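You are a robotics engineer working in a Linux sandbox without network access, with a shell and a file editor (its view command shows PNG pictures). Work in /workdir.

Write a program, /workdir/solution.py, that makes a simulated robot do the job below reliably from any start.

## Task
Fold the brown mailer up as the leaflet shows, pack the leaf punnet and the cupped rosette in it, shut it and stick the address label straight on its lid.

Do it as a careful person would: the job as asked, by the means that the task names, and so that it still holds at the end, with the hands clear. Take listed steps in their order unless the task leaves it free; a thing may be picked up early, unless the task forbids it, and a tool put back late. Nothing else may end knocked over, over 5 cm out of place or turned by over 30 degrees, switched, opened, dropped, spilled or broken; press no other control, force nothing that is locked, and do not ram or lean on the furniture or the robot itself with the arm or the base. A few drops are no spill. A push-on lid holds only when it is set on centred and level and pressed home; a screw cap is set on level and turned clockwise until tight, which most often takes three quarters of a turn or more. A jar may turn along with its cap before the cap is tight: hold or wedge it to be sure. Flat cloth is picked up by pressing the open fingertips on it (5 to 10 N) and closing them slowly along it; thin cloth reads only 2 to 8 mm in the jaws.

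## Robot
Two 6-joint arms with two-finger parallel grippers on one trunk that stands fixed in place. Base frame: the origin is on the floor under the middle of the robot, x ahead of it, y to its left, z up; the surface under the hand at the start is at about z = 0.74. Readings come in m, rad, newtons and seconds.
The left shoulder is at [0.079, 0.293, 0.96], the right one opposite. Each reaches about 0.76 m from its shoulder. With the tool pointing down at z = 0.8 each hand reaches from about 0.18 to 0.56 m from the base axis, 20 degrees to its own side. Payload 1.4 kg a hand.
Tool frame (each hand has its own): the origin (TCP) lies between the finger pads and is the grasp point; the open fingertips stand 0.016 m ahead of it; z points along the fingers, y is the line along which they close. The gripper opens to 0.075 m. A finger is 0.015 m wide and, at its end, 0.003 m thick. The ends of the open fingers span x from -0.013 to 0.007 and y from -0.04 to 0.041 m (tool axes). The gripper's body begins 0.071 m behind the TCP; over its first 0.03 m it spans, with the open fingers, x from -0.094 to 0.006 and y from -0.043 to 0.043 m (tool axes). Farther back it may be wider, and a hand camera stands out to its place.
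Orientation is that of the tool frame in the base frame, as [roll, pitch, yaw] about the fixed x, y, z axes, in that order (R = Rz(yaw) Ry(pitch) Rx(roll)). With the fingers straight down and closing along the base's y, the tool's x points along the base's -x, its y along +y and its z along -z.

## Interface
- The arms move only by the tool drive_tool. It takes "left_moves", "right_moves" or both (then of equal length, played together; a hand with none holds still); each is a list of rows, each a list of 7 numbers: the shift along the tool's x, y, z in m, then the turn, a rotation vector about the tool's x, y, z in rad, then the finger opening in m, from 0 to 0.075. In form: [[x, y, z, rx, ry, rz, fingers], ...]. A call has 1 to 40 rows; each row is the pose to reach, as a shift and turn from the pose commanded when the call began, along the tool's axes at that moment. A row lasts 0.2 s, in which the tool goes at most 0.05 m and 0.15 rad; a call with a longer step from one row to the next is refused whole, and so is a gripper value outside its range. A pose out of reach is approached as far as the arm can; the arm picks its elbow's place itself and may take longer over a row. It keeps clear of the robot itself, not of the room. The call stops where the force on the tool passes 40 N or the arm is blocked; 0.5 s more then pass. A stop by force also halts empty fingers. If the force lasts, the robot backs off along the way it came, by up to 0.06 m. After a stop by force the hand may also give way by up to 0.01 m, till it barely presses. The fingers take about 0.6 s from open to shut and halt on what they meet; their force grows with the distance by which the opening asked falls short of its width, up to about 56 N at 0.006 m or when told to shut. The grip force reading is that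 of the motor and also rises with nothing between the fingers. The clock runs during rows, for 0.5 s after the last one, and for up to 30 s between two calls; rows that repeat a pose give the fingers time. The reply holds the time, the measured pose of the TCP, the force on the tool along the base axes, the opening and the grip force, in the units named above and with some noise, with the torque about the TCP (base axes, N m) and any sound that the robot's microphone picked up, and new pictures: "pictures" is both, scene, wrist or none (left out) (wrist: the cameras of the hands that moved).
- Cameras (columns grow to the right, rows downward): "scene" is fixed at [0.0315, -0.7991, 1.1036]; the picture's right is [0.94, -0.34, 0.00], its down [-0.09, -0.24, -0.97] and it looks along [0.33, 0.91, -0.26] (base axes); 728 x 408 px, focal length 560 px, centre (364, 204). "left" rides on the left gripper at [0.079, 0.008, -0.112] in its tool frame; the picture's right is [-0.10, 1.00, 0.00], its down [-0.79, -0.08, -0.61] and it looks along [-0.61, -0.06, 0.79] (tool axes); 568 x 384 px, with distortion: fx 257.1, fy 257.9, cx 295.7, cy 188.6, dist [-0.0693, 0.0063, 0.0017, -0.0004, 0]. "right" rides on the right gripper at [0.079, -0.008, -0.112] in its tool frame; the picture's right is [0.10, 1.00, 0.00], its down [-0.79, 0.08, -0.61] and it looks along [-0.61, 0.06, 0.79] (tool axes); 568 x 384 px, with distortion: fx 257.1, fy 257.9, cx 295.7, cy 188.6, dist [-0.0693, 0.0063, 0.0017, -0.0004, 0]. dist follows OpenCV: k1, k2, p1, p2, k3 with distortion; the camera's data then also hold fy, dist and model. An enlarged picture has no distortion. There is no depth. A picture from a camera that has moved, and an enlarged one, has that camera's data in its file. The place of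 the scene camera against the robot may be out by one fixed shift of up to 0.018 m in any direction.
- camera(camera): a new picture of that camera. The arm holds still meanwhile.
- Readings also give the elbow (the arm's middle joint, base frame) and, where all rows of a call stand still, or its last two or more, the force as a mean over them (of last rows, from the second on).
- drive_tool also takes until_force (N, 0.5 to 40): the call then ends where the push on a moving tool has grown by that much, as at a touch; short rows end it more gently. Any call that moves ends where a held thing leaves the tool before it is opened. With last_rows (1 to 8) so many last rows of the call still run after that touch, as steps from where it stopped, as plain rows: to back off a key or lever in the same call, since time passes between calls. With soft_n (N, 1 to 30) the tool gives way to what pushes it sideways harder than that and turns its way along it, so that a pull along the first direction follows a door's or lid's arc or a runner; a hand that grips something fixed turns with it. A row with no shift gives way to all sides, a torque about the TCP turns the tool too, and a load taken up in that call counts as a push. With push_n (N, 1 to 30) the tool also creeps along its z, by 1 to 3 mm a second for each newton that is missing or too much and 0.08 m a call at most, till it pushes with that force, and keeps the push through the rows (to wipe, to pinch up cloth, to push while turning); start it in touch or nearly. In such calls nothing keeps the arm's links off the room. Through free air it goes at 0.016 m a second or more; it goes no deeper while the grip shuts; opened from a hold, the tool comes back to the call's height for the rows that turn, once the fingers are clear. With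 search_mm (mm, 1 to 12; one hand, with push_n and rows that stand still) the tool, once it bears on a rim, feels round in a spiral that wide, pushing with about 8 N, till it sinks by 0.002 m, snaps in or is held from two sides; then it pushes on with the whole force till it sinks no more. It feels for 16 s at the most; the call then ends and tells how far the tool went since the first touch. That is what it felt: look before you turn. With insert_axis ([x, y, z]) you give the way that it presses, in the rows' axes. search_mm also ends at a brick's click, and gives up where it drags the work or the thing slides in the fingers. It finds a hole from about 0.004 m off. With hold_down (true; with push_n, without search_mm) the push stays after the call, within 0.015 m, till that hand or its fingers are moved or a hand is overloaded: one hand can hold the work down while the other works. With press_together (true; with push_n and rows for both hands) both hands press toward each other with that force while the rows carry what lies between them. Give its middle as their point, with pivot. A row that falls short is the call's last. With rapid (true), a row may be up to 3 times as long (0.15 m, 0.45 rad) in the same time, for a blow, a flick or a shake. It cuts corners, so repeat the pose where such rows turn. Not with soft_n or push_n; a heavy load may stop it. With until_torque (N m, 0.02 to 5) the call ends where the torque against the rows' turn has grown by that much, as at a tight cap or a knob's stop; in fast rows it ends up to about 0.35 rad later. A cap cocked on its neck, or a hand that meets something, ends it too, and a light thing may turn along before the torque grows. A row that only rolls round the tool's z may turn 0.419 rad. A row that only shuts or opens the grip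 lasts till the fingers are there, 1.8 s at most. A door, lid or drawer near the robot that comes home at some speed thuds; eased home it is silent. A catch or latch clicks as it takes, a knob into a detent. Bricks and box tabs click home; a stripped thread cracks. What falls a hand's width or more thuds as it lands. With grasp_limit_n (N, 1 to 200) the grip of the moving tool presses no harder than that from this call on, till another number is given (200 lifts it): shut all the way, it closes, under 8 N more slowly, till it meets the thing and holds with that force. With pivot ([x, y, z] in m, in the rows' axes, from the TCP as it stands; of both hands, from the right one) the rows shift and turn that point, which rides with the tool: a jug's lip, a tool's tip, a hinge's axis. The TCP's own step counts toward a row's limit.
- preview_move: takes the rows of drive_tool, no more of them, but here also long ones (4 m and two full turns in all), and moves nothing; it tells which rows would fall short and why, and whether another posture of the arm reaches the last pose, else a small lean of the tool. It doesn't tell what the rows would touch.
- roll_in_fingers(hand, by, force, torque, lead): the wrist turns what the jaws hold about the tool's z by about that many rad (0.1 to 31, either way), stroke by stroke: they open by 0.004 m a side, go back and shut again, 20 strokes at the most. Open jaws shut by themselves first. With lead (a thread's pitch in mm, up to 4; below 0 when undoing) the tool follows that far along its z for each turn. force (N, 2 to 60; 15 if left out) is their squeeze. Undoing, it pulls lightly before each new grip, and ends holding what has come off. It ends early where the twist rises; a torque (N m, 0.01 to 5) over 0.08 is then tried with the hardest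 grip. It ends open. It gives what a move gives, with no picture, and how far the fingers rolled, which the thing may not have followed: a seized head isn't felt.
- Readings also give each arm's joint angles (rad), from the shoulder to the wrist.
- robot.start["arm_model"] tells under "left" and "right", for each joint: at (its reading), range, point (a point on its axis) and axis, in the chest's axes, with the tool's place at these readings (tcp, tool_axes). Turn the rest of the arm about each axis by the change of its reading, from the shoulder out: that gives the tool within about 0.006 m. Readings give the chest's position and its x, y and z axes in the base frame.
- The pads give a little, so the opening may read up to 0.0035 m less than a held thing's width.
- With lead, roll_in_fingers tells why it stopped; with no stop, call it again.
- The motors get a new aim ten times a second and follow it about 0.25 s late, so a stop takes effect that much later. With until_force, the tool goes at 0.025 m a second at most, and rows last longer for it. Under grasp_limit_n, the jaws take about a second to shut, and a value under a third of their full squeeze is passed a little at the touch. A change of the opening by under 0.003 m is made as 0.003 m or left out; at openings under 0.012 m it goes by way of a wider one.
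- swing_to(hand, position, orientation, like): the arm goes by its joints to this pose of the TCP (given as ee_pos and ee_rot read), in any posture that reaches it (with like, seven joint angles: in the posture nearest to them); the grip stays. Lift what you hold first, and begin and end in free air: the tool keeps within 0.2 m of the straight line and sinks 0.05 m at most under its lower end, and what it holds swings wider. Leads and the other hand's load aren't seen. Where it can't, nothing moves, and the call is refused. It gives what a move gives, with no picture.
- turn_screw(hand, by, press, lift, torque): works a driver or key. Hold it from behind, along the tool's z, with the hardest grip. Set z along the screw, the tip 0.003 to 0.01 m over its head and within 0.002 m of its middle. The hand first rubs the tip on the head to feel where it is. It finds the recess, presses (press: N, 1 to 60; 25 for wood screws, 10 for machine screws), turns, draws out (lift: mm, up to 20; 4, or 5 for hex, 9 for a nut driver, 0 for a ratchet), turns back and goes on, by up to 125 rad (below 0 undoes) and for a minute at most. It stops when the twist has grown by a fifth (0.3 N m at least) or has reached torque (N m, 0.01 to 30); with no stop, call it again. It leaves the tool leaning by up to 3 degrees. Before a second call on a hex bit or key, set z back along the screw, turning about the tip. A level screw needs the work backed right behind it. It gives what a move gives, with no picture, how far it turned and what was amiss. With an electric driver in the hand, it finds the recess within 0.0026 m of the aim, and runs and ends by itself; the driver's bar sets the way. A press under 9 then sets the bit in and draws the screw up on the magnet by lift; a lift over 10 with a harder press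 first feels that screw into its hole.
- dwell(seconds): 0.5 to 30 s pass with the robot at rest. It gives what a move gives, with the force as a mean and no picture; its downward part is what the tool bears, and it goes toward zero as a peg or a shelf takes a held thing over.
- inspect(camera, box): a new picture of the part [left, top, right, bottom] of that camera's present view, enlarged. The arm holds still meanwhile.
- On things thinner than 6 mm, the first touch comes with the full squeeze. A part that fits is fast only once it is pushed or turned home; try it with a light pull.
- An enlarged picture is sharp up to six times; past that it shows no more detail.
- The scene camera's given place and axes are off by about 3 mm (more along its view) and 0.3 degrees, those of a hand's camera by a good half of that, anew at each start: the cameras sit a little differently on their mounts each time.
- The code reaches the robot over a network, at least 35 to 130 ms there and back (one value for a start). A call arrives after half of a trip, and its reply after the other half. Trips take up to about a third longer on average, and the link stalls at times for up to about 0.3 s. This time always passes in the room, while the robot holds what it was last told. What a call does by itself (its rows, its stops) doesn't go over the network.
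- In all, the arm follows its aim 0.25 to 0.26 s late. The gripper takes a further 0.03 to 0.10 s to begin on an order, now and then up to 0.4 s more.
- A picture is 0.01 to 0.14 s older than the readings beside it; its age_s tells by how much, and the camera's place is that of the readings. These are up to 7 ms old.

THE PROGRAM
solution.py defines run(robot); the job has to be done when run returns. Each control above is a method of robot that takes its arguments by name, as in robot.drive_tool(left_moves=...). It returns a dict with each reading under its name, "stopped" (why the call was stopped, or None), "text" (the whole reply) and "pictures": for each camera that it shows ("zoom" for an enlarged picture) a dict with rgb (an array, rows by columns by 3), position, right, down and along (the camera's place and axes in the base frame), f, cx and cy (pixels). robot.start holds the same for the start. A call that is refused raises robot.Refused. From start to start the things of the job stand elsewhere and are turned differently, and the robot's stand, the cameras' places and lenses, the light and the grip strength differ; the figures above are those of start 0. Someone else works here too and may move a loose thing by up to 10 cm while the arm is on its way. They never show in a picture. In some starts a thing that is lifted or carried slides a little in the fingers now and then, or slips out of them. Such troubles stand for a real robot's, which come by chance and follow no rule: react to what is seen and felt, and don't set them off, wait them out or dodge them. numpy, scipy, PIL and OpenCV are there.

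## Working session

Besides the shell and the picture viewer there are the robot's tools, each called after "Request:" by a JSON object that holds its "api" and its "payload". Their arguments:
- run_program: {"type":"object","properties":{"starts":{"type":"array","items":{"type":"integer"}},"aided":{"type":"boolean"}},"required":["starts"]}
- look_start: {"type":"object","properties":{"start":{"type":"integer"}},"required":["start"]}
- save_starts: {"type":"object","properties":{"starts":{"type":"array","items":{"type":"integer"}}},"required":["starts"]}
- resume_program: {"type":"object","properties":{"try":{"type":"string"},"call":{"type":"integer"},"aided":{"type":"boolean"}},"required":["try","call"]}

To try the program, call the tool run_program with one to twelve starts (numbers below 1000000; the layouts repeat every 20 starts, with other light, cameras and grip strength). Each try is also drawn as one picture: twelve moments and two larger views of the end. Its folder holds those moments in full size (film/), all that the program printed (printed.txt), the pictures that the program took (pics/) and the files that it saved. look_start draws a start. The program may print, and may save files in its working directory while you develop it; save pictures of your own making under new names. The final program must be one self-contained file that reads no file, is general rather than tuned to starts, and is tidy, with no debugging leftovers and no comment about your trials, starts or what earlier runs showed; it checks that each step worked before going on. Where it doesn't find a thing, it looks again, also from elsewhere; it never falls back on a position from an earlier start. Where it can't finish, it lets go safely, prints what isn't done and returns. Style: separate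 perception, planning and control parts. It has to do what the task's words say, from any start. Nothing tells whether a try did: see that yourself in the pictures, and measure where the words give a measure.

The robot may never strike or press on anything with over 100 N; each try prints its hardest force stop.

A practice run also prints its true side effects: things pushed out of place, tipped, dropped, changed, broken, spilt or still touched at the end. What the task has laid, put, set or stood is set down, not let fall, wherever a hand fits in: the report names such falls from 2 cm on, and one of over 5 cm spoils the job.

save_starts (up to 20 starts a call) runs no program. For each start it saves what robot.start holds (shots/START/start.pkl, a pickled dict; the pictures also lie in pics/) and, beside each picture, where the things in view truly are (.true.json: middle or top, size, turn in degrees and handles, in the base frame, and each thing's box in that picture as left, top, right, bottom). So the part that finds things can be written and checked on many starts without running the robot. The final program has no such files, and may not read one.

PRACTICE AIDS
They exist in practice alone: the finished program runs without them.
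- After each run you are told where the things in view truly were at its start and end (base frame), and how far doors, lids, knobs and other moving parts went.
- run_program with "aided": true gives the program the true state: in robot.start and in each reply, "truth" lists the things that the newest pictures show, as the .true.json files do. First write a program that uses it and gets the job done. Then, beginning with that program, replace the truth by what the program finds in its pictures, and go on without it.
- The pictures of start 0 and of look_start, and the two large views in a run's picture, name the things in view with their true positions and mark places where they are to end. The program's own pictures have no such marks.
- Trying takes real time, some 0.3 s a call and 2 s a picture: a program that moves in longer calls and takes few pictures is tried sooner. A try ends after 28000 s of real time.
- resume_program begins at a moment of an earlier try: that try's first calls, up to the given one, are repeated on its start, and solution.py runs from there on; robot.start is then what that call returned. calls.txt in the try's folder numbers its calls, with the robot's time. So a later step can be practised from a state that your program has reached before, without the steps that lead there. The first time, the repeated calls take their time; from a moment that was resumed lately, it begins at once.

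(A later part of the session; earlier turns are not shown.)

```bash
cd /workdir/src; cat l_eye.py d_track.py; cat ../dev/full.py
```

```text
# ======================================================================
# Perception: where to look, and keeping the scene up to date
# ======================================================================

VIEW_WAYS = orientation_grid(40, 16, 52 * DEG)
OUTER_SPOTS = [(0.42, 0.32), (0.33, 0.25), (0.5, 0.2), (0.35, 0.45), (0.4, 0.0)]
USUAL_SIDE = {"board": "left", "punnet": "left", "rosette": "left", "label": "right"}


class Eye:
    def __init__(self, hands):
        self.hands, self.rig, self.scene = hands, hands.rig, hands.scene
        self.sightings, self.blanks = [], []

    def viewpoints(self, hand, target, distances, above_centre=0.36):
        """Poses of a hand whose camera looks at the target past the fingers, and what each costs."""
        sight = unit([0, -above_centre, 1])
        poses = np.concatenate([tip_pose(VIEW_WAYS, target, apply(self.rig.mounts[hand], sight * d)) for d in distances])
        return poses, self.hands.judge(hand).cost(poses, self.rig[hand].width, self.scene.mailer.boxes())

    def aim(self, hand, points, distance, bearing=Z):
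        """Bring a hand's camera to where it sees the points, from above or from the side of the bearing."""
        points = np.reshape(points, (-1, 3))[::1 + np.size(points) // 90]
        target, arm = (points.min(0) + points.max(0)) / 2, self.rig[hand]
        poses, cost = self.viewpoints(hand, target, [distance, 1.2 * distance])
        cameras, lens = poses @ self.rig.mounts[hand], self.rig.lenses[hand]
        away = cameras[:, :3, 3] - target
        cost += 30 * (1 - away @ unit(bearing) / np.linalg.norm(away, axis=1)) + 0.5 * np.abs(inverse(hand, poses) - arm.joints).max(1)
        own = moved_balls(inv(self.rig.mounts[hand]), np.vstack([hand_balls(hand, arm.width), RAIL_BALLS]))
        for k in np.argsort(cost)[:150]:
            local = apply(inv(cameras[k]), points)
            hidden = (behind_balls(cameras[k, None, :3, 3], points, self.rig[OTHER[hand]].balls())[0] | ~lens.sees(local)
                      | behind_balls(np.zeros((1, 3)), local, own[own[:, 2] > own[:, 3]])[0])
            cost[k] -= 14 * (1 - hidden.mean())
        if cost.min() > 40:
            raise Trouble(f"the {hand} hand finds no place to look from")
        self.hands.go(hand, poses[cost.argmin()], settle=False)

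    def look_down_at(self, hand, target, distance, bearing=Z):
        self.aim(hand, target, distance, bearing)
        return self.rig.look(hand)

    def sight_blank(self, picture):
        """Find the flat blank in a hand's picture, and refit the calibration and the blank's place to it."""
        fit = fit_blank(picture, self.scene.mailer.pose, 3.2 * DEG)
        if not fit.good:
            fit = max((fit_blank(picture, guess, 0) for guess in search_blank(picture)), key=lambda f: f.matched)
        if not fit.good:
            return False
        seen = picture.pose @ fit.pose
        for blanks in [self.blanks] * bool(self.blanks) + [self.blanks + [seen]]:
            sightings = self.sightings + [Sighting(picture, fit, len(blanks) - 1)]
            calibrations, blanks, misfits = calibrate(sightings, blanks)
            if misfits.max() < 12:
                break
        self.sightings, self.blanks = sightings, list(blanks)
        self.scene.mailer = Mailer(blanks[-1])
        for hand in HANDS:
            self.rig[hand].recalibrate(calibrations[hand])
        return True

    def calibrate_arm(self, hand, count=9):
        """Look at the blank from postures that differ as much as they can."""
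        targets = [[0.33, -SIDE[hand] * y, TABLE_TOP] for y in (0.02, -0.08, 0.12)]
        if not any(self.sight_blank(self.look_down_at(hand, target, 0.33)) for target in targets):
            raise Trouble("the flat mailer was not found")
        tried = [self.rig[hand].joints]
        while sum(s.picture.hand == hand for s in self.sightings) < count:
            if len(tried) > 2 * count:
                raise Trouble(f"the {hand} arm could not be calibrated")
            poses, cost = self.viewpoints(hand, apply(self.scene.mailer.pose, [0, 0.03, 0]), [0.25, 0.3], 0.25)
            joints = inverse(hand, poses)
            novelty = np.linalg.norm((joints[:, None] - tried) * [2, 2, 2, 1.5, 1.5, 0.7], axis=2).min(1)
            self.hands.go(hand, poses[np.argmax(np.minimum(novelty, 0.6 * len(tried)) - 0.3 * cost)], settle=False)
            tried.append(self.rig[hand].joints)
            self.sight_blank(self.rig.look(hand))

    def zoom(self, name, points):
        """A picture of a camera, enlarged to show the points."""
        camera = self.rig.camera(name)
        size = np.array([camera.width, camera.height])
        at = np.clip(camera.project(points), 0, size)
        half = size * np.clip(((at.max(0) - at.min(0) + 16) / size).max(), 0.17, 1) / 2
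        middle = np.clip((at.max(0) + at.min(0)) / 2, half, size - half)
        return self.rig.look(name, [*(middle - half), *(middle + half)])

    def place_scene_camera(self):
        blank = self.scene.mailer.pose
        for _ in range(2):
            picture = self.zoom("scene", apply(blank, OUTLINE))
            fit = fit_blank(picture, blank, 1.6 * DEG)
            if fit.good:
                self.rig.lenses["scene"].pose = picture.pose @ place_camera(Sighting(picture, fit, 0), blank)

    def survey(self):
        """Calibrate the arms and the fixed camera on the flat blank, and find the things round it."""
        for hand in HANDS:
            self.hands.park(hand, OPEN)
        for hand in HANDS:
            self.calibrate_arm(hand)
            self.hands.park(hand)
        self.place_scene_camera()
        self.find_leaflet()
        for name in USUAL_SIDE:
            self.find(name)
        self.scene.unexplored.remove("table top")

    def find_leaflet(self):
        """Find where the leaflet stands; till then the arms keep off the whole far side of the table."""
        pictures = [self.rig.look("scene")]
        for hand in HANDS:
            s = SIDE[hand]
            pictures.append(self.look_down_at(hand, [0.6, -s * 0.05, 0.76], 0.45, [-1, -s * 0.4, 1]))
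            self.hands.park(hand)
        T, rating = LOOKS["leaflet"].search(pictures, level_pose(0.68, 0, TABLE_TOP, -np.pi / 2), (0.35, 0.2), 50 * DEG)
        if rating > 0.3:
            self.scene.places["leaflet"] = T
            self.scene.unexplored.remove("far side")

    def find(self, name):
        """Look for a thing where it was last seen, and then all over the table; tell the hand that is nearest to it."""
        usual = USUAL_SIDE[name]
        spots = [(x, -SIDE[hand] * y) for hand in (usual, OTHER[usual]) for x, y in OUTER_SPOTS]
        last = self.scene.places.get(name)
        if last is not None and self.look_closely(name, last, 0.03):
            return nearest_hand(self.scene.places[name])
        for x, y in ([] if last is None else [last[:2, 3]]) + spots:
            frame = level_pose(x, y, FEEDER_TOP if name == "label" else BOARD_TOP, -np.pi / 2)
            picture = self.look_down_at(self.free_hand(frame), frame[:3, 3], 0.33)
            guess, _ = LOOKS[name].search([picture], frame, (0.27, 0.22), np.pi)
            if self.look_closely(name, guess, 0.012):
                return nearest_hand(self.scene.places[name])
        raise Trouble(f"the {name} was not found")

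    def free_hand(self, T):
        """The hand nearest to a pose, with the other one out of its way."""
        hand = nearest_hand(T)
        if np.linalg.norm((self.rig[OTHER[hand]].tip() - T[:3, 3])[:2]) < 0.3:
            self.hands.park(OTHER[hand])
        return hand

    def look_closely(self, name, guess, reach):
        """Whether the thing lies within reach of the guess; if so, its place is noted."""
        look, hand = LOOKS[name], self.free_hand(guess)
        if name in GOODS:
            guess = level_pose(*guess[:2, 3], self.scene.level_at(guess), yaw_of(guess))
        corners = apply(guess, (min(look.radius, 0.075) + reach) * np.c_[(*grid((-1, 1), (-1, 1)), np.zeros(4))])
        self.aim(hand, corners, 0.3 if name == "board" else 0.22)
        picture = self.rig.look(hand) if name == "board" else self.zoom(hand, corners)
        T, rating = look.search([picture], guess, (reach, reach), np.pi)
        if rating > 0.25:
            self.scene.places[name] = T
        return rating > 0.25

    def track(self, hand, spreads, reach=0.016):
        """Measure where the mailer is and how it is folded; `spreads` tells by how many degrees some creases may be out."""
        expected, s = self.scene.mailer, SIDE[hand]
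        points = borders(expected)[0]
        watched = points[borders_of(["base", "front", "back", *spreads])]
        pictures = []
        for bearing in ((0.35 * s, -0.25, 1), (s, -0.3, 1), (0, -0.8, 1), (-0.2 * s, 0.2, 1)):
            self.aim(hand, watched, 0.28, expected.site()[:3, :3] @ bearing)
            pictures += [self.zoom(camera, points) for camera in ([hand] if pictures else [hand, "scene"])]
            tracker = Tracker(pictures, expected, spreads, self.scene.things())
            tracker.fit(reach, 8 * DEG)
            if tracker.sure():
                break
        if tracker.support() < 0.3:
            raise Trouble("the mailer is not where it was expected")
        self.scene.mailer = tracker.mailer


def nearest_hand(T):
    return "left" if T[1, 3] > 0 else "right"


# ======================================================================
# Perception: the partly folded mailer, by the borders of its panels
# ======================================================================

def border_samples(step=0.007):
    """Points round both faces of every panel: the panel, the point, the border's direction, the crease it lies on."""
    names, rows = list(PANELS), []
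    for k, (name, panel) in enumerate(PANELS.items()):
        hinged = [other for other in names[1:] if name in (other, PANELS[other].parent)]
        for a, b in zip(panel.outline, np.roll(panel.outline, -1, 0)):
            along, count = unit(b - a), int(np.linalg.norm(b - a) / step)
            inward = np.cross(Z, along) * np.sign(np.cross(Z, along) @ (panel.outline.mean(0) - a))
            for point in a + np.outer((np.arange(count) + 0.5) / max(count, 1), b - a):
                crease = next((names.index(other) for other in hinged if abs(along @ PANELS[other].axis) > 0.99
                               and abs((point - PANELS[other].crease) @ PANELS[other].outward) < 2 * MM), 0)
                rows.append((k, point - Z * CARD / 2, along, crease))
                rows.append((k, point + Z * CARD / 2 + inward * 1.6 * MM * (crease > 0), along, crease))
    return map(np.array, zip(*rows))


BORDER_PANEL, BORDER_POINT, BORDER_WAY, BORDER_CREASE = border_samples()


def borders_of(names):
    return np.isin(np.array(list(PANELS))[BORDER_PANEL], list(names))


def borders(mailer):
    """The border points in the base frame, and for each a point 1 mm farther along the border."""
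    poses = np.array(list(mailer.poses().values())[1:])[BORDER_PANEL]
    return np.array([(poses[:, :3, :3] @ p[..., None])[..., 0] + poses[:, :3, 3]
                     for p in (BORDER_POINT, BORDER_POINT + BORDER_WAY * MM)])


class EdgeMap:
    """The edges of a picture, each as a vector at twice its angle, whose length is near 1 where it is clear."""

    def __init__(self, picture, middle, things):
        self.picture, self.things, self.offset = picture, things, np.zeros(2)
        self.scale = picture.focal[0] / np.linalg.norm(picture.pose[:3, 3] - middle) * MM
        self.width = max(0.9, 0.4 * self.scale)
        image = tint(picture.rgb, self.width) * np.float32([1, 0.6, 0.6])
        dx, dy = (cv2.Sobel(image, cv2.CV_32F, *order) * self.width / 8 for order in ((1, 0), (0, 1)))
        xx, yy, xy = (dx * dx).sum(2), (dy * dy).sum(2), (dx * dy).sum(2)
        strongest = cv2.dilate(xx + yy, np.ones((2 * round(1.6 * self.width) + 1,) * 2, np.uint8))
        self.fields = {0: np.dstack([xx - yy, 2 * xy]) / (strongest + 0.011 ** 2)[..., None]}
        for blur in (1, 2.5):
            gain = np.hypot(blur * self.scale, self.width) / self.width
            self.fields[blur] = np.tanh(cv2.GaussianBlur(self.fields[0], (0, 0), blur * self.scale) * gain)

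    def visible(self, mailer, points, among):
        """The indices of those borders among the given ones that the picture shows."""
        eye, angles = self.picture.pose[:3, 3], np.array(list(mailer.angles.values()))
        sharp = (BORDER_CREASE == 0) | (np.abs(angles[BORDER_CREASE]) > 25 * DEG)
        which = np.flatnonzero(among & sharp & self.picture.sees(apply(inv(self.picture.pose), points[0])))
        rays = points[0, which] - eye
        rays /= np.linalg.norm(rays, axis=1, keepdims=True)
        end_on = np.abs((rays * (points[1] - points[0])[which]).sum(1)) > 0.93 * MM
        return which[~end_on & ~Blocks(mailer.boxes() | self.things).cover(eye, points[0, which] - 0.8 * MM * rays)]

    def place(self, points):
        """The pixels of border points, and the directions across the borders."""
        at, ahead = self.picture.project(points) + self.offset
        across = (ahead - at)[..., ::-1] * [-1, 1]
        return at, across / (np.linalg.norm(across, axis=-1, keepdims=True) + 1e-9)

    def strength(self, at, across, blur):
        field = sample(self.fields[blur], at, 0.0)
        return field[..., 0] * (across[..., 0] ** 2 - across[..., 1] ** 2) + 2 * field[..., 1] * across.prod(-1)


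class Tracker:
    """Fits the mailer to pictures, near an expected state; `spreads` tells how far (degrees) some creases may be out."""

    def __init__(self, pictures, expected, spreads, things):
        self.mailer = self.expected = expected
        self.loose = [name for name in PANELS if spreads.get(name, 0) > 3]
        self.spreads = {name: spreads.get(name, 1.0) * DEG for name in list(PANELS)[1:]}
        self.maps = [EdgeMap(picture, expected.pose[:3, 3], things) for picture in pictures]

    def fit(self, reach, turn):
        """Search within `reach` and the angle `turn` of the expected pose."""
        self._find_pose(reach, turn)
        for blur, widths in ((2.5, (3, 2, 1.5)), (1, (1.5, 1, 1, 0.7, 0.7))):
            for name in self.loose:
                self._find_angle(name, blur)
            for width in widths:
                self._polish(width, reach, turn)
        return self.mailer

    def strengths(self, mailer, names, blur):
        points, among = borders(mailer), borders_of(names)
        return np.concatenate([edges.strength(*edges.place(points[:, edges.visible(mailer, points, among)]), blur)
                               for edges in self.maps])

    def support(self, names=PANELS):
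        """How well the pictures bear out the borders of these panels, from 0 to 1."""
        found = self.strengths(self.mailer, names, 1)
        return found.sum() / (len(found) + 6)

    def sure(self):
        return self.support() > 0.4 and all(self.doubt[name] < 2.5 * DEG and self.support([name]) > 0.3 for name in self.loose)

    def _find_pose(self, reach, turn):
        u, v, yaw = grid(*(np.arange(-span, span + 1e-6, by) for span, by in ((reach, 0.004), (reach, 0.004), (turn, 2 * DEG))))
        poses = self.mailer.pose @ level_pose(u, v, 0, yaw)
        points = borders(self.mailer)
        sure = ~borders_of(member for name in self.loose for member in family(name))
        ratings = -((u ** 2 + v ** 2) / reach ** 2 + (yaw / turn) ** 2)
        for edges in self.maps:
            which = edges.visible(self.mailer, points, sure)
            which = which[::1 + len(which) * len(poses) // 1500000]
            moved = np.array([apply(poses @ inv(self.mailer.pose), p) for p in points[:, which]], np.float32)
            ratings += edges.strength(*edges.place(moved), 2.5).sum(1)
        self.mailer = self.mailer.placed(poses[ratings.argmax()])

    def _find_angle(self, name, blur):
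        later = [member for other in self.loose if other in family(name)[1:] for member in family(other)]
        names = [member for member in family(name) if blur < 2 or member not in later]
        lever = max((PANELS[member].outline - PANELS[name].crease).dot(PANELS[name].outward).max() for member in names)
        spread = self.spreads[name]
        offsets = np.arange(-2.6 * spread, 2.6 * spread, 1.5 * blur * MM / lever)
        tried = [self.mailer.folded(**{name: angle / DEG}) for angle in self.expected.angles[name] + offsets]
        ratings = [(self.strengths(mailer, names, blur) - 0.2).sum() for mailer in tried] - 0.8 * (offsets / spread) ** 2
        self.mailer = tried[np.argmax(ratings)]

    def _changed(self, x):
        angles = {name: self.mailer.angles[name] + by for name, by in zip(self.spreads, x[6:])}
        return Mailer(self.mailer.pose @ twist(x[:6]), angles)

    def _polish(self, width, reach, turn):
        """One step that draws each border toward the edges within about `width` mm of it."""
        size, points = 6 + len(self.spreads), borders(self.mailer)
        nudged = np.array([borders(self._changed(1e-4 * e))[0] for e in np.eye(size)])
        astray = np.r_[untwist(inv(self.expected.site()) @ self.mailer.pose), [self.mailer.angles[n] - self.expected.angles[n] for n in self.spreads],
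                       np.ravel([edges.offset for edges in self.maps])]
        spread = np.r_[reach, reach, 0.8 * MM, 0.8 * DEG, 0.8 * DEG, turn, list(self.spreads.values()),
                       np.repeat([0.8 * edges.scale for edges in self.maps], 2)]
        rows, targets = [np.diag(1 / spread)], [-astray / spread]
        for k, edges in enumerate(self.maps):
            which = edges.visible(self.mailer, points, True)
            at, across = edges.place(points[:, which])
            steps = np.linspace(-2.5, 2.5, 21) * width * edges.scale
            pull = np.maximum(edges.strength(at[:, None] + steps[:, None] * across[:, None], across[:, None], 0), 0) ** 2
            pull *= np.exp(-0.5 * np.linspace(-2.5, 2.5, 21) ** 2) * (steps[1] - steps[0]) / edges.width
            weight = np.sqrt(pull.sum(1) / (pull.sum(1) + 0.3)) / (2.5 * width * edges.scale)
            slopes = np.zeros((len(which), len(spread)))
            slopes[:, :size] = ((edges.picture.project(nudged[:, which]) + edges.offset - at) * across).sum(2).T / 1e-4
            slopes[:, size + 2 * k:size + 2 * k + 2] = across
            rows.append(slopes * weight[:, None])
            targets.append(weight * (pull @ steps) / (pull.sum(1) + 1e-6))
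        A = np.vstack(rows)
        covariance = inv(A.T @ A)
        step = covariance @ A.T @ np.concatenate(targets)
        self.doubt = dict(zip(["u", "v", "w", "pitch", "roll", "yaw", *self.spreads], np.sqrt(np.diag(covariance))))
        self.mailer = self._changed(step[:size])
        for edges, by in zip(self.maps, step[size:].reshape(-1, 2)):
            edges.offset = edges.offset + by

import traceback,time as _time
USE_TRUTH=True; STOP_AFTER=None; DEV={'O':np.eye(4)}
TN={'label':'address label','board':'small brown potting board','punnet':'leaf punnet','rosette':'cupped rosette'}
def lean_pic(p):
    p=copy.copy(p); p.depth=p.depth.astype(np.float16); return p
def truly(robot,M):
    O=DEV['O']; t=true_mailer(robot.seen,M.placed(inv(O)@M.pose)); return t.placed(O@t.pose)
def differ(M,t,names):
    d=untwist(inv(t.pose)@M.pose); k={v:SHORT[n] for n,v in LONG.items()}
    a={k[n]:(M.angles[n]-t.angles[n])/DEG for n in names}
    bad=np.linalg.norm(d[:2])>.0035 or abs(d[5])>2*DEG or any(abs(x)>(5 if n[1:] not in('t','i') else 12) for n,x in a.items())
    return bad,'%.1f %.1f %.1f %.1f° '%(*d[:3]*1000,d[5]/DEG)+' '.join(f'{n}{x:+.0f}' for n,x in a.items() if abs(x)>1.5)
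_fit=Tracker.fit; _tinit=Tracker.__init__
def tinit(s,*a): _tinit(s,*a); DEV['tracker']=s; DEV['targs']=a
Tracker.__init__=tinit
_track=Eye.track
def track(s,hand,spreads,*a,**k):
    r=s.rig.robot; r.seen={}; err=None; DEV['tracker']=None
    try: _track(s,hand,spreads,*a,**k)
    except Trouble as e: err=e
    tr=DEV['tracker']
    if tr is None: raise err
    t=truly(r,tr.mailer) if r.seen else None
    bad,txt=differ(tr.mailer,t,[LONG[n] for n in r.seen if n in LONG]) if t else (False,'')
    say(f"  #{r.calls} track {hand[0]}{len(tr.maps)} s={tr.support():.2f}",show(t or tr.mailer),'|',txt,'BAD'*int(bad),err or '')
    pics,exp,spr,things=DEV['targs']; keep(f'tr_{r.calls:04d}',([lean_pic(p) for p in pics],exp,spr,things,a,t,list(r.seen)))
    if t and USE_TRUTH and (bad or err): s.scene.mailer=t
    elif err: raise err
Eye.track=track
_search=Look.search
def search(s,pictures,frame,reach,turn):
    T,rating=_search(s,pictures,frame,reach,turn); r=DEV['robot']; n=next(k for k,v in LOOKS.items() if v is s); t=r.truth.get(TN.get(n.replace('loose ','')))
    e=' err %.1f %.1f %.1f°'%(*(T[:2,3]-apply(DEV['O'],t['centre'])[:2])*1000,wrap(yaw_of(T)-t['yaw']*DEG)/DEG) if t else ''
    say(f'  #{r.calls} look {n} {reach[0]:.2f} r={rating:.2f} (%.0f %.0f %.0f)'%(*T[:2,3]*1000,yaw_of(T)/DEG)+e)
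    keep(f'lk_{r.calls:04d}',(n,[lean_pic(p) for p in pictures],frame,reach,turn,t,DEV['O'])); return T,rating
Look.search=search
_psc=Eye.place_scene_camera
def psc(s):
    r=s.rig.robot; _psc(s); M=s.scene.mailer
    if r.seen:
        DEV['O']=np.eye(4); DEV['O']=M.site()@inv(truly(r,M).site()); say(f'  #{r.calls} blank',show(M),'offset',(M.pose[:2,3]-apply(inv(DEV['O']),M.pose[:3,3])[:2])*1000,'%.1f°'%(yaw_of(DEV['O'])/DEG),len(s.sightings),len(s.blanks))
Eye.place_scene_camera=psc
_follow=Hands.follow
def follow(s,stroke,*a,**k):
    if k.get('parts',slice(None)).start is None: say(f'  #{s.rig.robot.calls} {stroke.hand} stroke on {stroke.rows[-1][1].panel} cost %.1f'%stroke.cost,why(s,stroke) if stroke.cost>12 else '')
    _follow(s,stroke,*a,**k)
def why(s,S):
    J=s.judge(S.hand); worst={}
    for T,k in S.rows[::2]:
        for n,c in J.parts(T[None],k.span(),k.slabs()).items(): worst[n]=max(worst.get(n,0),c[0])
    return {n:round(float(c)) for n,c in worst.items() if c>2}
Hands.follow=follow
_site=Job.site_for
def site_for(s,*a):
    T,c=_site(s,*a); say('  site (%.0f %.0f %.0f) %.1f'%(*T[:2,3]*1000,yaw_of(T)/DEG,c)); return T,c
Job.site_for=site_for
def save(job,name):
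    rig=copy.copy(job.rig); rig.lenses={n:copy.copy(l) for n,l in rig.lenses.items()}
    for l in rig.lenses.values(): l.rgb=l.depth=None
    r=job.rig.robot; keep(f'ck_{r.calls:04d}',(r.calls,(rig,job.scene,job.spring,job.holds,DEV['O'],DEV['stage']))); say(f'#{r.calls} {name} t={job.rig.reply["time"]:.0f}')
def stepped(name):
    f=getattr(Job,name)
    def g(s,*a):
        save(s,name+' '+' '.join(x for x in a if isinstance(x,str)))
        try: return f(s,*a)
        except Trouble as e: say('  TROUBLE',e); raise
    setattr(Job,name,g)
for _n in 'scoop lift_back sweep set_back set_ear roll put_in set_wing bend_flap fold_flap tuck_flap stick_label fold_sides pack'.split(): stepped(_n)
_note=Spring.note
def note(s,name,top,rest): say('  spring %s top %.0f rest %.1f share %.3f'%(name,top,rest,rest/(top-9))); _note(s,name,top,rest)
Spring.note=note
def begin(robot):
    if 'CHECKPOINT' in globals():
        robot,rig,scene,spring,holds,DEV['O'],stage=restore(robot)
        for l in rig.lenses.values(): l.depth=np.full((l.height,l.width),9,np.float32)
        job=object.__new__(Job); job.rig,job.scene,job.spring,job.holds=rig,scene,spring,holds; job.hands=Hands(rig,scene); job.eye=Eye(job.hands)
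    else: robot=Spy(robot); job=Job(robot); stage=None
    DEV['robot']=robot; DEV['stage']=stage; return job
def go_on(job):
    stages=job.stages(); names=list(stages); t0=_time.time()
    try:
        for n in names[names.index(DEV['stage']) if DEV['stage'] else 0:]:
            DEV['stage']=n; stages[n]()
            if n==STOP_AFTER: break
        print('done',DEV['stage'])
    except Exception as e:
        print('FAILED in',DEV['stage'],repr(e)); say(traceback.format_exc()[-900:])
    save(job,'end real %.0f'%(_time.time()-t0))
def run(robot): go_on(begin(robot))
WATCH=False
def follow2(s,stroke,approach=True,braced=False,parts=slice(None)):
    if not WATCH: return follow(s,stroke,approach,braced,parts)
    r=s.rig.robot; P=stroke.parts(); idx=list(range(len(P)))[parts]
    for j in idx:
        (follow if j==0 else _follow)(s,stroke,approach and j==idx[0],braced,slice(j or None,j+1)); k=P[j][-1][1]; a=s.rig[stroke.hand]
        r.seen={}; r.camera(camera='scene'); r.camera(camera=stroke.hand) if WATCH>1 else 0; t=truly(r,k.mailer)
        say('     #%d'%r.calls,(apply(inv(t.poses()[k.panel])@a.tool(),k.tool)*1000).round(0),(k.point*1000).round(0),'lag',(a.lag()@t.pose[:3,:3]*1000).round(0),'w%.0f'%(a.width*1000),show(t))
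Hands.follow=follow2
```

```bash
cd /workdir/src; cat i_lid.py j_label.py d_things.py; cat ../dev/spy.py; cat ../dev/fake.py ../dev/q1.py ../dev/build.py
```

```text
# ======================================================================
# Planning: the lid
# ======================================================================

LID_TILT = 60


def take_lid(mailer, side):
    """Pinch the upper corner of the lid, to steady it for the far wing, and then tilt it for the other hand."""
    s, start = SIDE[side], mailer.angles["lid"] / DEG

    def key(angle, u=48, v=197, down=0, opening=0, **options):
        folded = mailer.folded(lid=angle)
        ways = grasp_ways(folded, "lid", (-s * 0.56, -0.83, 0), 18)
        return Key(folded, "lid", (s * u, v, 0), -down * folded.poses()["lid"][2, :3], opening,
                   ways[s * ways[:, 0, 0] > 0], **({"rigid": True} | options))

    return [key(start, 90, 266, opening=34, rigid=False), key(start, opening=34, rows=8, settle=True),
            key(start, rows=4), key(start, down=9, rows=4, stop=True), key((start + LID_TILT) / 2), key(LID_TILT)]


def fold_wing(mailer, side, top):
    """Push a wing far round with one finger, the other backing the lid."""
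    name, s = side + " wing", SIDE[side]
    start = mailer.angles[name] / DEG
    ways = np.array([rot_z(s * skew * DEG) @ rot_y(s * by * DEG) @ rot_z((1 - s) * np.pi / 2) @ DOWN
                     for skew in range(-6, 31, 6) for by in range(40, 71, 5)])

    def key(angle, radius, height, opening, w=-2, push=0, **options):
        return Key(mailer.folded(**{name: angle}), name, (s * (72.2 + radius), 111.6 + height, w), (0, 0, push),
                   opening, ways, (0, -s * opening / 2, 0), **options)

    sweep = [key(22, 44, 43, 46, push=3.5, rows=5), key(44, 45, 44, 46, push=3, rows=5, stop=True),
             key(64, 45, 46, 46, push=2.5, rows=4, stop=True), key(84, 41, 50, 44, push=2.5, rows=4), key(102, 35, 54, 39, push=2)]
    sweep = [step for step in sweep if step.mailer.angles[name] > start * DEG]
    gap = 2 + 28 * np.sin(top * DEG)
    return [key(start, 75, 55, 46, -16), key(start, 43, 42, 46, -12, settle=True), *sweep,
            key(125, 30, 55, 29, push=2, rows=3, stop=True), key(top, 28, 55, gap, push=2, rows=5),
            key(top, 28, 55, gap, push=2, rows=2, wait=SETTING_TIME), key(125, 30, 55, 29, push=1, rows=5),
            key(100, 32, 55, 38, -3), key(90, 34, 55, 42, -14), key(90, 34, 65, 42, -65)]


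def jaws_along_v(side, tilt):
    """Orientations whose jaws close in the mailer's v-w plane, the far finger higher by the tilt."""
    return rot_x(tilt) @ rot_y(SIDE[side] * np.arange(20, 39, 6) * DEG) @ rot_z((1 + SIDE[side]) * np.pi / 2) @ DOWN


def lower_lid(mailer, side):
    """Take the tilted lid over and push it on till its flap lies on the front wall."""
    s, start, flat = SIDE[side], mailer.angles["lid"] / DEG, jaws_along_v(side, 0)

    def key(angle, u, v, w, down=0, **options):
        folded = mailer.folded(lid=angle)
        return Key(folded, "lid", (s * u, v, w), -down * folded.poses()["lid"][2, :3], **options)

    return [key(start, 35, 180, -40), key(start, 22, 173, -9, settle=True), key(start + 2, 20, 173, -1.5, 2, rows=3, stop=True),
            key(74, 20, 173, -1.5, 3, stop=True),
            key(87, 20, 173, -1.5, 4, ways=flat), key(87, 20, 173, -1.5, 4, ways=flat, rows=2, wait=4)]


def astride_tuck(mailer, side, lid, tuck, down=0, push=0, over_lid=0, over_tuck=0, **options):
    """One finger lies on or over the lid, and the other on or over its flap."""
    s, folded = SIDE[side], mailer.folded(lid=lid, tuck=tuck)
    poses = folded.placed(np.eye(4)).poses()
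    points = {"lid": np.array([20 * s, 173, -1.5 - over_lid]), "tuck": np.array([20 * s, 245 if push else 241, -1.5 - over_tuck])}
    across = apply(poses["lid"], points["lid"] * MM) - apply(poses["tuck"], points["tuck"] * MM)
    opening = np.linalg.norm(across) / MM
    panel, finger = ("tuck", s) if push else ("lid", -s)
    return Key(folded, panel, points[panel], push * (Z - 0.3 * Y) - down * poses[panel][2, :3], opening,
               jaws_along_v(side, np.arctan2(across[2], across[1])), (0, finger * opening / 2, 0), **options)


def bend_tuck(mailer, side):
    """With one finger holding the lid down, the other bends the flap down round the front wall."""
    key = partial(astride_tuck, mailer, side)
    raised = key(87, 0, 4, over_tuck=12, rows=10, stop=True)
    shut = Key(raised.mailer, "lid", raised.point / MM, raised.push, 1, jaws_along_v(side, -12 * DEG), rows=4)
    return [shut, raised, key(87, 0, 20, rows=4, stop=True), key(87, 12, 26, rows=4), key(87, 34, 24, rows=6, stop=True),
            key(87, 10, 3, over_tuck=8, rows=6), key(65, 15, over_lid=10, over_tuck=5), key(50, 15, over_lid=25, over_tuck=15)]


def back_box(mailer, side):
    """Set a finger behind the back wall, in line with the other hand's."""
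    u = -20 * SIDE[side]
    return [Key(mailer, "back", (u, 135, -35)), Key(mailer, "back", (u, 101, -12), settle=True),
            Key(mailer, "back", (u, 101, -4), rows=3, stop=True)]


def fold_tuck(mailer, side):
    """Push the end of the bent flap toward the lid's hinge, so that it folds far round and the lid stays up."""
    s, start = SIDE[side], (mailer.angles["lid"] / DEG, mailer.angles["tuck"] / DEG)

    def key(lid, tuck, tilt, push=0, dip=0, clear=0, above=0, **options):
        folded = mailer.folded(lid=lid, tuck=tuck)
        force = push * rot_x(-dip * DEG)[:, 1] @ folded.placed(np.eye(4)).poses()["tuck"][:3, :3]
        return Key(folded, "tuck", (20 * s, 265, -1.5), force, 0, jaws_along_v(side, tilt * DEG),
                   (0, -s * (4.5 + clear), above - 14), **options)

    sweep = [key(*stage, rows=5, stop=True) for stage in ((60, 32, -8, 6, 20), (55, 55, -6, 6.5, 17), (48, 80, 0, 4.5, 17),
                                                          (40, 105, 10, 3.4, 17)) if stage[1] > start[1] + 5]
    return [key(*start, -8, clear=30), key(*start, -8, clear=6, settle=True), key(*start, -8, 1.5, 20, rows=3), *sweep,
            key(37, 130, 16, 2.6, 17, rows=6, insist=True), key(38, 104, 12, 1.5, 10, rows=6),
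            key(44, 66, 10, rows=6, stop=True), key(44, 66, 10, clear=25), key(44, 66, 10, clear=25, above=60)]


def tuck_in(mailer, side):
    """With the jaws astride, press the flap in till it will clear the front wall, and bring it down behind that."""
    key = partial(astride_tuck, mailer, side, stop=True)
    lid, tuck = mailer.angles["lid"] / DEG, mailer.angles["tuck"] / DEG
    return [key(lid, tuck, over_lid=30, over_tuck=30, stop=False), key(lid, tuck, over_lid=8, over_tuck=8, settle=True),
            key(44, 95, push=2, over_lid=5, rows=5), key(44, 118, push=2.5, over_lid=1, rows=6, insist=True),
            key(64, 114, down=2, push=2.8, rows=8), key(66, 100, 3, over_tuck=14, rows=5)]


def shut_lid(mailer, side, force):
    """Press the lid home with the finger that lies on it."""
    s = SIDE[side]

    def key(lid, down, w=-1.5, **options):
        folded = mailer.folded(lid=lid, tuck=180 - lid)
        return Key(folded, "lid", (20 * s, 176, w), -down * folded.poses()["lid"][2, :3], 57, jaws_along_v(side, -4 * DEG),
                   (0, -s * 28.5, 0), **options)

    return [key(76, 3, rows=5), key(86, 5, rows=4, stop=True), key(90, force / 2, rows=4, stop=True), key(90, force, rows=4, stop=True),
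            key(90, 0, rows=3), key(90, 0, -45)]


def press_lid(mailer, force):
    """Press the front of the nearly shut lid down."""
    start = mailer.degrees("lid")

    def key(lid, w, push=0, **options):
        return Key(mailer.folded(lid=lid, tuck=180 - lid), "lid", (0, 196, w), (0, 0, push), **options)

    return [key(start, -25), key(start, -4), key(90, -1.5, force, rows=6), key(90, -1.5, force, rows=4), key(90, -2, rows=3), key(90, -30)]


# ======================================================================
# Planning: the label. Its frame has u to the right and v toward its heading, like the mailer's.
# ======================================================================

LABEL_PINCH, LABEL_PLACE, LID_TOP = -23, 25, 63.5


def label_grips():
    """Poses of the TCP that pinch the label's overhanging end, in its frame; how it is then held; how awkward each is."""
    skew, lean, roll = grid(np.arange(-30, 31, 5), np.arange(35, 61, 5), (0, 180))

    def grips(leans):
        return tip_pose(rot_z(skew * DEG) @ rot_x(leans * DEG) @ rot_z(roll * DEG) @ DOWN, [0, LABEL_PINCH * MM, 0])

    return grips(lean), inv(grips(90)), (skew / 12) ** 2 + ((lean - 58) / 12) ** 2


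def choose_label_grip(label, mailers, judge):
    """The best pose for taking the label and laying it on one of these mailers, how it is then held, and the cost."""
    grips, helds, cost = label_grips()
    cost = cost + sum(judge.cost(label @ grips @ shift(-back * Z), 0.04, {}) for back in (0, 0.05))
    cost += np.min([sum(judge.cost(np.concatenate([lay_label(mailer, held)[k].poses() for held in helds]), 0, {}) for k in (0, -1))
                    for mailer in mailers], axis=0)
    return label @ grips[cost.argmin()], helds[cost.argmin()], cost.min()


def lay_label(mailer, held):
    """Set the label's head on the lid and roll it down; `held` is its pose in the tool frame."""
    u, v, _ = apply(inv(held), TIP) / MM
    free = LABEL_SIZE[1] / 2 / MM - v

    def key(slope, back, w, **options):
        return Key(mailer, "base", (LABEL_PLACE + u, v + free - back, LID_TOP + w), ways=rot_x(-slope * DEG) @ held[:3, :3].T, **options)

    slope = 33
    run, rise = free * np.cos(slope * DEG), free * np.sin(slope * DEG)
    return [key(slope, run, rise + 25), key(slope, run, rise + 7, settle=True), key(slope, run, rise - 1, rows=3, stop=True),
            key(slope, np.sqrt(free ** 2 - 18 ** 2), 18, rows=5), key(slope, free - 1, 6, rows=5, stop=True)]


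def dab(mailer, u, v, force, ways=ANY_WAY):
    """Press a fingertip on a point of the label."""
    def key(w, push=0, **options):
        return Key(mailer, "base", (LABEL_PLACE + u, v, LID_TOP + w), (0, 0, -push), ways=ways, **options)

    return [key(12), key(1, rows=2), key(0, force, rows=2), key(0, force, rows=3), key(1, rows=2), key(12)]


# ======================================================================
# Perception: the other things, by their patterns of colour
# ======================================================================

def tint(rgb, blur):
    """Brightness and two hues on a log scale, so that differences do not depend on the light."""
    mix = np.array([[0.2, 0.25, 0.15], [1.3, -1.3, 0], [0.4, 0.4, -0.8]], np.float32)
    return np.log(cv2.GaussianBlur(rgb.astype(np.float32), (0, 0), blur) + 12) @ mix.T


class Look:
    """How a thing looks: patches (u, v, width, length, colour) on a ground, in mm; one without a length is a disc.

    At each scale, coarse to fine, it is told by pairs of nearby points whose colours differ.
    """

    def __init__(self, ground, patches, scales, plane=np.eye(4)):
        self.scales, self.plane = np.array(scales) * MM, plane
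        self.radius = max(np.hypot(abs(u) + width / 2, abs(v) + length / 2) for u, v, width, length, _ in patches) * MM
        cell = self.scales[-1] / 2
        steps = np.arange(-self.radius - 3 * self.scales[0], self.radius + 3 * self.scales[0], cell)
        us, vs = np.meshgrid(steps / MM, steps / MM)
        canvas = np.full(us.shape + (3,), ground)
        for u, v, width, length, colour in patches:
            inside = np.maximum(np.abs(us - u) / width, np.abs(vs - v) / length) if length else np.hypot(us - u, vs - v) / width
            canvas[inside < 0.5] = colour
        self.pairs = [self._pairs(tint(canvas, 0.6 * scale / cell), steps[0], cell, scale) for scale in self.scales]

    def _pairs(self, painting, corner, cell, scale):
        u, v, turn = grid(*[np.arange(-self.radius, self.radius, scale / 2)] * 2, np.arange(8) * np.pi / 8)
        middles, halves = np.c_[u, v], scale * np.c_[np.cos(turn), np.sin(turn)]
        ends = np.stack([middles + halves, middles - halves])
        differences = np.subtract(*sample(painting, (ends - corner) / cell))
        strengths = np.linalg.norm(differences, axis=1)
        left, chosen = np.flatnonzero(strengths > 0.16), []
        while len(left):
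            chosen.append(left[strengths[left].argmax()])
            left = left[np.linalg.norm(middles[left] - middles[chosen[-1]], axis=1) > 2.1 * scale]
        return apply(self.plane, np.pad(ends[:, chosen], ((0, 0), (0, 0), (0, 1)))), differences[chosen]

    def rate(self, pictures, poses, level):
        """How well the pictures show the thing at each pose, up to 1."""
        ends, wanted = self.pairs[level]
        size = np.linalg.norm(wanted, axis=1)
        total, count = 0, 0.3 * len(size)
        for picture in pictures:
            local = (inv(picture.pose) @ poses).astype(np.float32)
            distance = np.median(np.linalg.norm(local[:, :3, 3], axis=1))
            image = tint(picture.rgb, max(0.5 * self.scales[level] * picture.focal[0] / distance, 0.5))
            points = [apply(local, end).astype(np.float32) for end in ends]
            found = sample(image, picture.pixels(points[0])) - sample(image, picture.pixels(points[1]))
            along = (found * wanted).sum(2) / size
            astray = np.sqrt(np.maximum((found ** 2).sum(2) - along ** 2, 0))
            seen = picture.sees((points[0] + points[1]) / 2)
            total += (np.tanh(1.5 * np.maximum(along - 0.7 * astray, -0.2 * size) / size) * seen).sum(1)
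            count += seen.sum(1)
        return total / count

    def refine(self, pictures, poses):
        """The best pose near the given ones, and its rating."""
        last = len(self.scales) - 1
        for level, step in [*enumerate(self.scales / 2), (last, self.scales[-1] / 4), (last, self.scales[-1] / 10)]:
            u, v, turn = grid(*[np.arange(-2, 3) * step] * 3)
            tried = poses[:, None] @ level_pose(u, v, 0, turn / self.radius)
            ratings = self.rate(pictures, tried.reshape(-1, 4, 4), level).reshape(len(poses), -1)
            best = np.argsort(-ratings.max(1))[:1 + len(poses) // 3]
            poses = tried[best, ratings[best].argmax(1)]
        return poses[0], ratings.max()

    def search(self, pictures, frame, reach, turn):
        """The best pose within (u, v) `reach` and the angle `turn` of a frame, and its rating."""
        step = 1.3 * self.scales[0]
        u, v, yaw = grid(*(np.linspace(-span, span, 2 * int(span / by) + 1) * (span >= by)
                           for span, by in ((reach[0], step), (reach[1], step), (turn, 1.5 * step / self.radius))))
        poses = frame @ level_pose(u, v, 0, yaw)
        ratings = np.concatenate([self.rate(pictures, part, 0) for part in np.array_split(poses, 1 + len(poses) // 20000)])
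        return self.refine(pictures, poses[np.argsort(-ratings)[:24]])


WOOD, BOARD, KRAFT, WHITE = (118, 98, 75), (88, 64, 47), (190, 160, 118), (240, 242, 240)
LABEL_PATCHES = [(0, 0, 62, 72, WHITE), (0, 0, 50, 22, (208, 210, 208)), (0, -24, 42, 13, (150, 152, 152)),
                 (0, 26.5, 62, 19, (91, 152, 94)), (0, 26.5, 52, 7, (150, 190, 150))]
LEAVES = [(u, 0, 14, 38, colour) for u, colour in ((-28, (120, 160, 90)), (-9, (220, 155, 145)), (10, (140, 165, 175)),
                                                   (28, (135, 105, 130)))]
LOOKS = {
    "leaflet": Look((125, 105, 85), [(0, 159, 430, 318, (205, 192, 168))], (24, 12, 6), pose(rot_x(np.pi / 2 - LEAFLET_LEAN), np.zeros(3))),
    "label": Look(WOOD, [(0, 50.5, 118, 109, (90, 94, 98)), *LABEL_PATCHES], (9, 4, 2, 1)),
    "loose label": Look(KRAFT, LABEL_PATCHES, (6, 3, 1.5, 1)),
    "board": Look(WOOD, [(0, 0, 130, 220, BOARD), (0, -50, 80, 48, (150, 135, 120)), (0, 50, 42, 0, (140, 100, 92))], (12, 6, 3)),
    "punnet": Look(BOARD, [(0, 0, 85, 52, (180, 135, 88)), (0, 0, 81, 48, (95, 72, 52)), *LEAVES], (7, 3.5, 1.6, 1),
                   shift(0.017 * Z)),
    "rosette": Look(BOARD, [(0, 0, 49, 0, (170, 165, 150)), (0, 0, 45.5, 0, (85, 76, 64)), (0, 0, 35, 0, (155, 95, 95))],
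                    (6, 3, 1.5, 1), shift(0.019 * Z))}

import pickle,base64,zlib
np.set_printoptions(precision=2,suppress=True,linewidth=170)
def say(*a):
    with open('dev.txt','a') as o: print(*a,file=o)
class Spy:
    def __init__(s,robot,calls=0): s._r=robot; s.calls=calls; s.start=robot.start; s.Refused=robot.Refused; s.truth={}; s.seen={}
    def __getattr__(s,n):
        f=getattr(s._r,n)
        def g(**k):
            r=f(**k); s.calls+=1
            with open('log.txt','a') as o: o.write(f"#{s.calls} {n} { {a:(len(b) if isinstance(b,list) else b) for a,b in k.items()} }\n"+'\n'.join(l for l in r['text'].split('\n') if 'truth' not in l)[:1500]+'\n')
            if r.get('truth') and r.get('pictures'): s.truth={t['name'].replace('brown mailer ',''):t for t in r['truth']}; s.seen.update(s.truth)
            if r.get('stopped') or 'short' in r['text']: say('  !!',s.calls,r.get('stopped'),[l[:200] for l in r['text'].split('\n') if 'short' in l])
            for l in r['text'].split('\n'):
                if 'sound' in l or 'click' in l or 'thud' in l or 'heard' in l: say('  ~~',s.calls,l[:150])
            return r
        return g
def _plain(o):
    if isinstance(o,Spy): return None
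    if type(o).__module__==Spy.__module__: return ('@',type(o).__name__,{k:_plain(v) for k,v in o.__dict__.items() if k!='reply'})
    if isinstance(o,dict): return {k:_plain(v) for k,v in o.items()}
    if isinstance(o,(list,tuple)): return type(o)(_plain(v) for v in o)
    return o
def _rich(o):
    if isinstance(o,tuple) and len(o)==3 and isinstance(o[0],str) and o[0]=='@':
        x=object.__new__(globals()[o[1]]); x.__dict__.update({k:_rich(v) for k,v in o[2].items()}); return x
    if isinstance(o,dict): return {k:_rich(v) for k,v in o.items()}
    if isinstance(o,(list,tuple)): return type(o)(_rich(v) for v in o)
    return o
def keep(name,o): open(name+'.pkz','wb').write(zlib.compress(pickle.dumps(_plain(o)),1))
def fetch(f): return _rich(pickle.loads(zlib.decompress(open(f,'rb').read())))
def checkpoint(robot,name,*o): keep('ck_'+name,(robot.calls,o)); print('checkpoint',name,'call',robot.calls)
def restore(robot):
    calls,o=_rich(pickle.loads(zlib.decompress(base64.b64decode(CHECKPOINT))))
    robot=Spy(robot,calls); rig=o[0]; rig.robot=robot; rig.reply=robot.start
    for a in rig.arms.values():
        for k,v in dict(push=np.zeros(3),habits=np.zeros(13),habit_slopes=np.zeros((6,13)),lessons=[]).items(): a.__dict__.setdefault(k,v)
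    return (robot,)+tuple(o)

SHORT={'front wall':'F','back wall':'B','lid':'L','tuck flap':'T'}
LONG={'front wall':'front','back wall':'back','lid':'lid','tuck flap':'tuck'}
CENTRE={'base':(0,0),'front':(0,-80.2),'back':(0,80.7),'lid':(0,159),'tuck':(0,234.4)}
for _s in('left','right'):
    for _n,_k,_l,_c in(('outer wall','o','outer',(115,0)),('wall top','t','top',(149.7,0)),('inner wall','i','inner',(184,0)),('front ear','fe','front ear',(101.5,-79)),('back ear','be','back ear',(101.5,79)),('lid wing','w','wing',(95.2,159))):
        SHORT[_s+' '+_n]=_s[0]+_k; LONG[_s+' '+_n]=_s+' '+_l; CENTRE[_s+' '+_l]=(_c[0]*SIDE[_s],_c[1])
def true_mailer(T,M):
    M=M.folded(**{LONG[n]:t['now'] for n,t in T.items() if n in LONG}); seen={LONG[n]:t for n,t in T.items() if n in LONG}
    if 'brown mailer' in T: seen['base']=T['brown mailer']
    hidden=[n for n in PANELS if n not in seen and n!='base' and any(c in seen for c in family(n))]; P0=flat=pose(rot_z(yaw_of(M.pose)),[*M.pose[:2,3],.7415])
    def make(x): return Mailer(P0@twist(x[:6]),M.angles|{n:M.angles[n]+a for n,a in zip(hidden,x[6:])})
    def res(x):
        Q=make(x).poses(); r=[x*[.01,.01,.05,.003,.003,.001,*[.001]*len(hidden)]]
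        for n,t in seen.items():
            r.append(apply(Q[n],np.r_[CENTRE[n],0]*MM)-t['centre'])
            if 'axis' in t: a=Q[n][:3,:3]@PANELS[n].axis; r.append(0.1*(a*np.sign(a@t['axis'])-t['axis']))
        return np.concatenate(r)
    return make(least_squares(res,np.zeros(6+len(hidden))).x)
def show(M,brief=True):
    k={v:SHORT[n] for n,v in LONG.items()}; w=M.pose[:3,2]@rot_z(yaw_of(M.pose))
    return ' '.join(f"{k[n]}={a/DEG:.0f}" for n,a in M.angles.items() if abs(a)>2.5*DEG and not(brief and abs(a/DEG-90)<7 and k[n][1:] in('o','t','i','fe','be') and M.angles[n.split()[0]+' inner']>1.3))+' (%.0f %.0f %.0f %.1f)'%(*M.pose[:2,3]*1000,M.pose[2,3]*1000-741.5,yaw_of(M.pose)/DEG)+(' tilt u%.0f v%.0f'%tuple(w[:2]/DEG) if np.hypot(*w[:2])>1.5*DEG else '')
# offline dry run: a robot that goes exactly where it is told, eyes replaced by the expected state
import sys,pickle,json,os; os.makedirs('/tmp/fake',exist_ok=True)
exec(open('/workdir/dev/lib.py').read()); exec(open('/workdir/dev/full.py').read()); os.chdir('/tmp/fake')
def truth_of(n):
    T={}
    for c in('scene','left','right'):
        for t in json.load(open(f'/workdir/shots/{n}/pics/000_{c}.true.json'))['things']: T[t['name']]=t
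    return T
class Fake:
    Refused=RuntimeError
    def __init__(s,n):
        s.start=pickle.load(open(f'/workdir/shots/{n}/start.pkl','rb')); s.T={h:read_pose(s.start,h) for h in HANDS}; s.w={h:.075 for h in HANDS}; s.t=0; s.block=0
    def reply(s):
        r={'text':'','stopped':None,'time':s.t}
        for h in HANDS: r|={h+'_ee_pos':s.T[h][:3,3],h+'_ee_rot':Rotation.from_matrix(s.T[h][:3,:3]).as_euler('xyz'),h+'_grip_width':max(s.w[h],s.block),h+'_contact_force':[0,0,0]}
        return r
    def drive_tool(s,grasp_limit_n=None,**k):
        if grasp_limit_n: s.block=.05*(grasp_limit_n<6)
        for h in HANDS:
            m=k.get(h+'_moves')
            if m: s.T[h]=s.T[h]@twist(np.array(m[-1][:6])); s.w[h]=m[-1][6]; n=len(m)
        s.t+=.2*n+.5; return s.reply()
    def dwell(s,seconds): s.t+=seconds; return s.reply()
def dry(n,places=None):
    global say
    job=begin(Fake(n)); T=truth_of(n); sc=job.scene; m=T['brown mailer']
    Rig.settle=lambda *a,**k:True; Hands.insist=lambda *a:0; Arm.learn=lambda s:0
    Arm.tool=lambda s:getattr(s,'goal',forward(s.hand,s.joints))
    sc.mailer=Mailer(level_pose(*m['centre'][:2],.7415,m['yaw']*DEG)); sc.unexplored=set()
    sc.places=places(n,T)
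    def tr(s,hand,spreads,*a,**k):
        M=s.scene.mailer; s.aim(hand,borders(M)[0][borders_of(["base","front","back",*spreads])],.28,M.site()[:3,:3]@(0.35*SIDE[hand],-.25,1))
    Eye.track=tr; Eye.find=lambda s,name:nearest_hand(s.scene.places[name])
    for h in HANDS: job.hands.park(h,OPEN)
    DEV['stage']='raising the walls'; go_on(job)
def places(n,T):
    P={k:level_pose(*T[v]['centre'][:2],.815 if k=='label' else .752,T[v]['yaw']*DEG) for k,v in TN.items() if v in T}
    P.setdefault('label',level_pose(.4,-.42,.815,-np.pi/2)); P.setdefault('board',level_pose(.42,.36,.752,-np.pi/2))
    for k,v in(('punnet',-.05),('rosette',.05)): P.setdefault(k,P['board']@shift([0,v,0]))
    P['leaflet']=level_pose(.565 if n in(5,7,14,18) else .62,0,.74,-np.pi/2); return P
if __name__=='__main__':
    say=print; dry(int(sys.argv[1]),places)
from fake import *
import fake
job=begin(Fake(0)); H=job.hands; job.scene.unexplored=set()
def why2(S,o):
    J=H.judge(S.hand,o); worst={}
    for T,k in S.rows:
        for n,c in J.parts(T[None],k.span(),k.slabs()).items(): worst[n]=max(worst.get(n,0),c[0])
    return {n:round(float(c)) for n,c in worst.items() if c>1}
if __name__=='__main__':
  for x,y,yaw in ((.34,0,-90),(.32,-.04,-95),(.34,0,-80),(.34,0,-100)):
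    M=Mailer(level_pose(x,y,.7415,yaw*DEG)).folded(back=34)
    for h in HANDS:
        a,b=job.plan_sweep(M,h); print(x,y,yaw,h,'%.0f %.0f'%(a.cost,b.cost),why2(a,b.swept()),why2(b,NO_ARM),[round(gap_between(arm_balls(h,inverse(h,T),k.opening),a.swept()[-len(job.rig[h].balls()):])*1000) for T,k in b.samples()])
import sys,glob,base64
src=''.join(open(f).read() for f in sorted(glob.glob('/workdir/src/*.py')))+open('/workdir/dev/spy.py').read()
open('/workdir/dev/lib.py','w').write(src)
for a in sys.argv[1:]:
    src+=('\nCHECKPOINT=%r\n'%base64.b64encode(open(a,'rb').read()) if a.endswith('.pkz') else open(a).read())
if sys.argv[1:]: open('/workdir/solution.py','w').write(src); compile(src,'s','exec')
```

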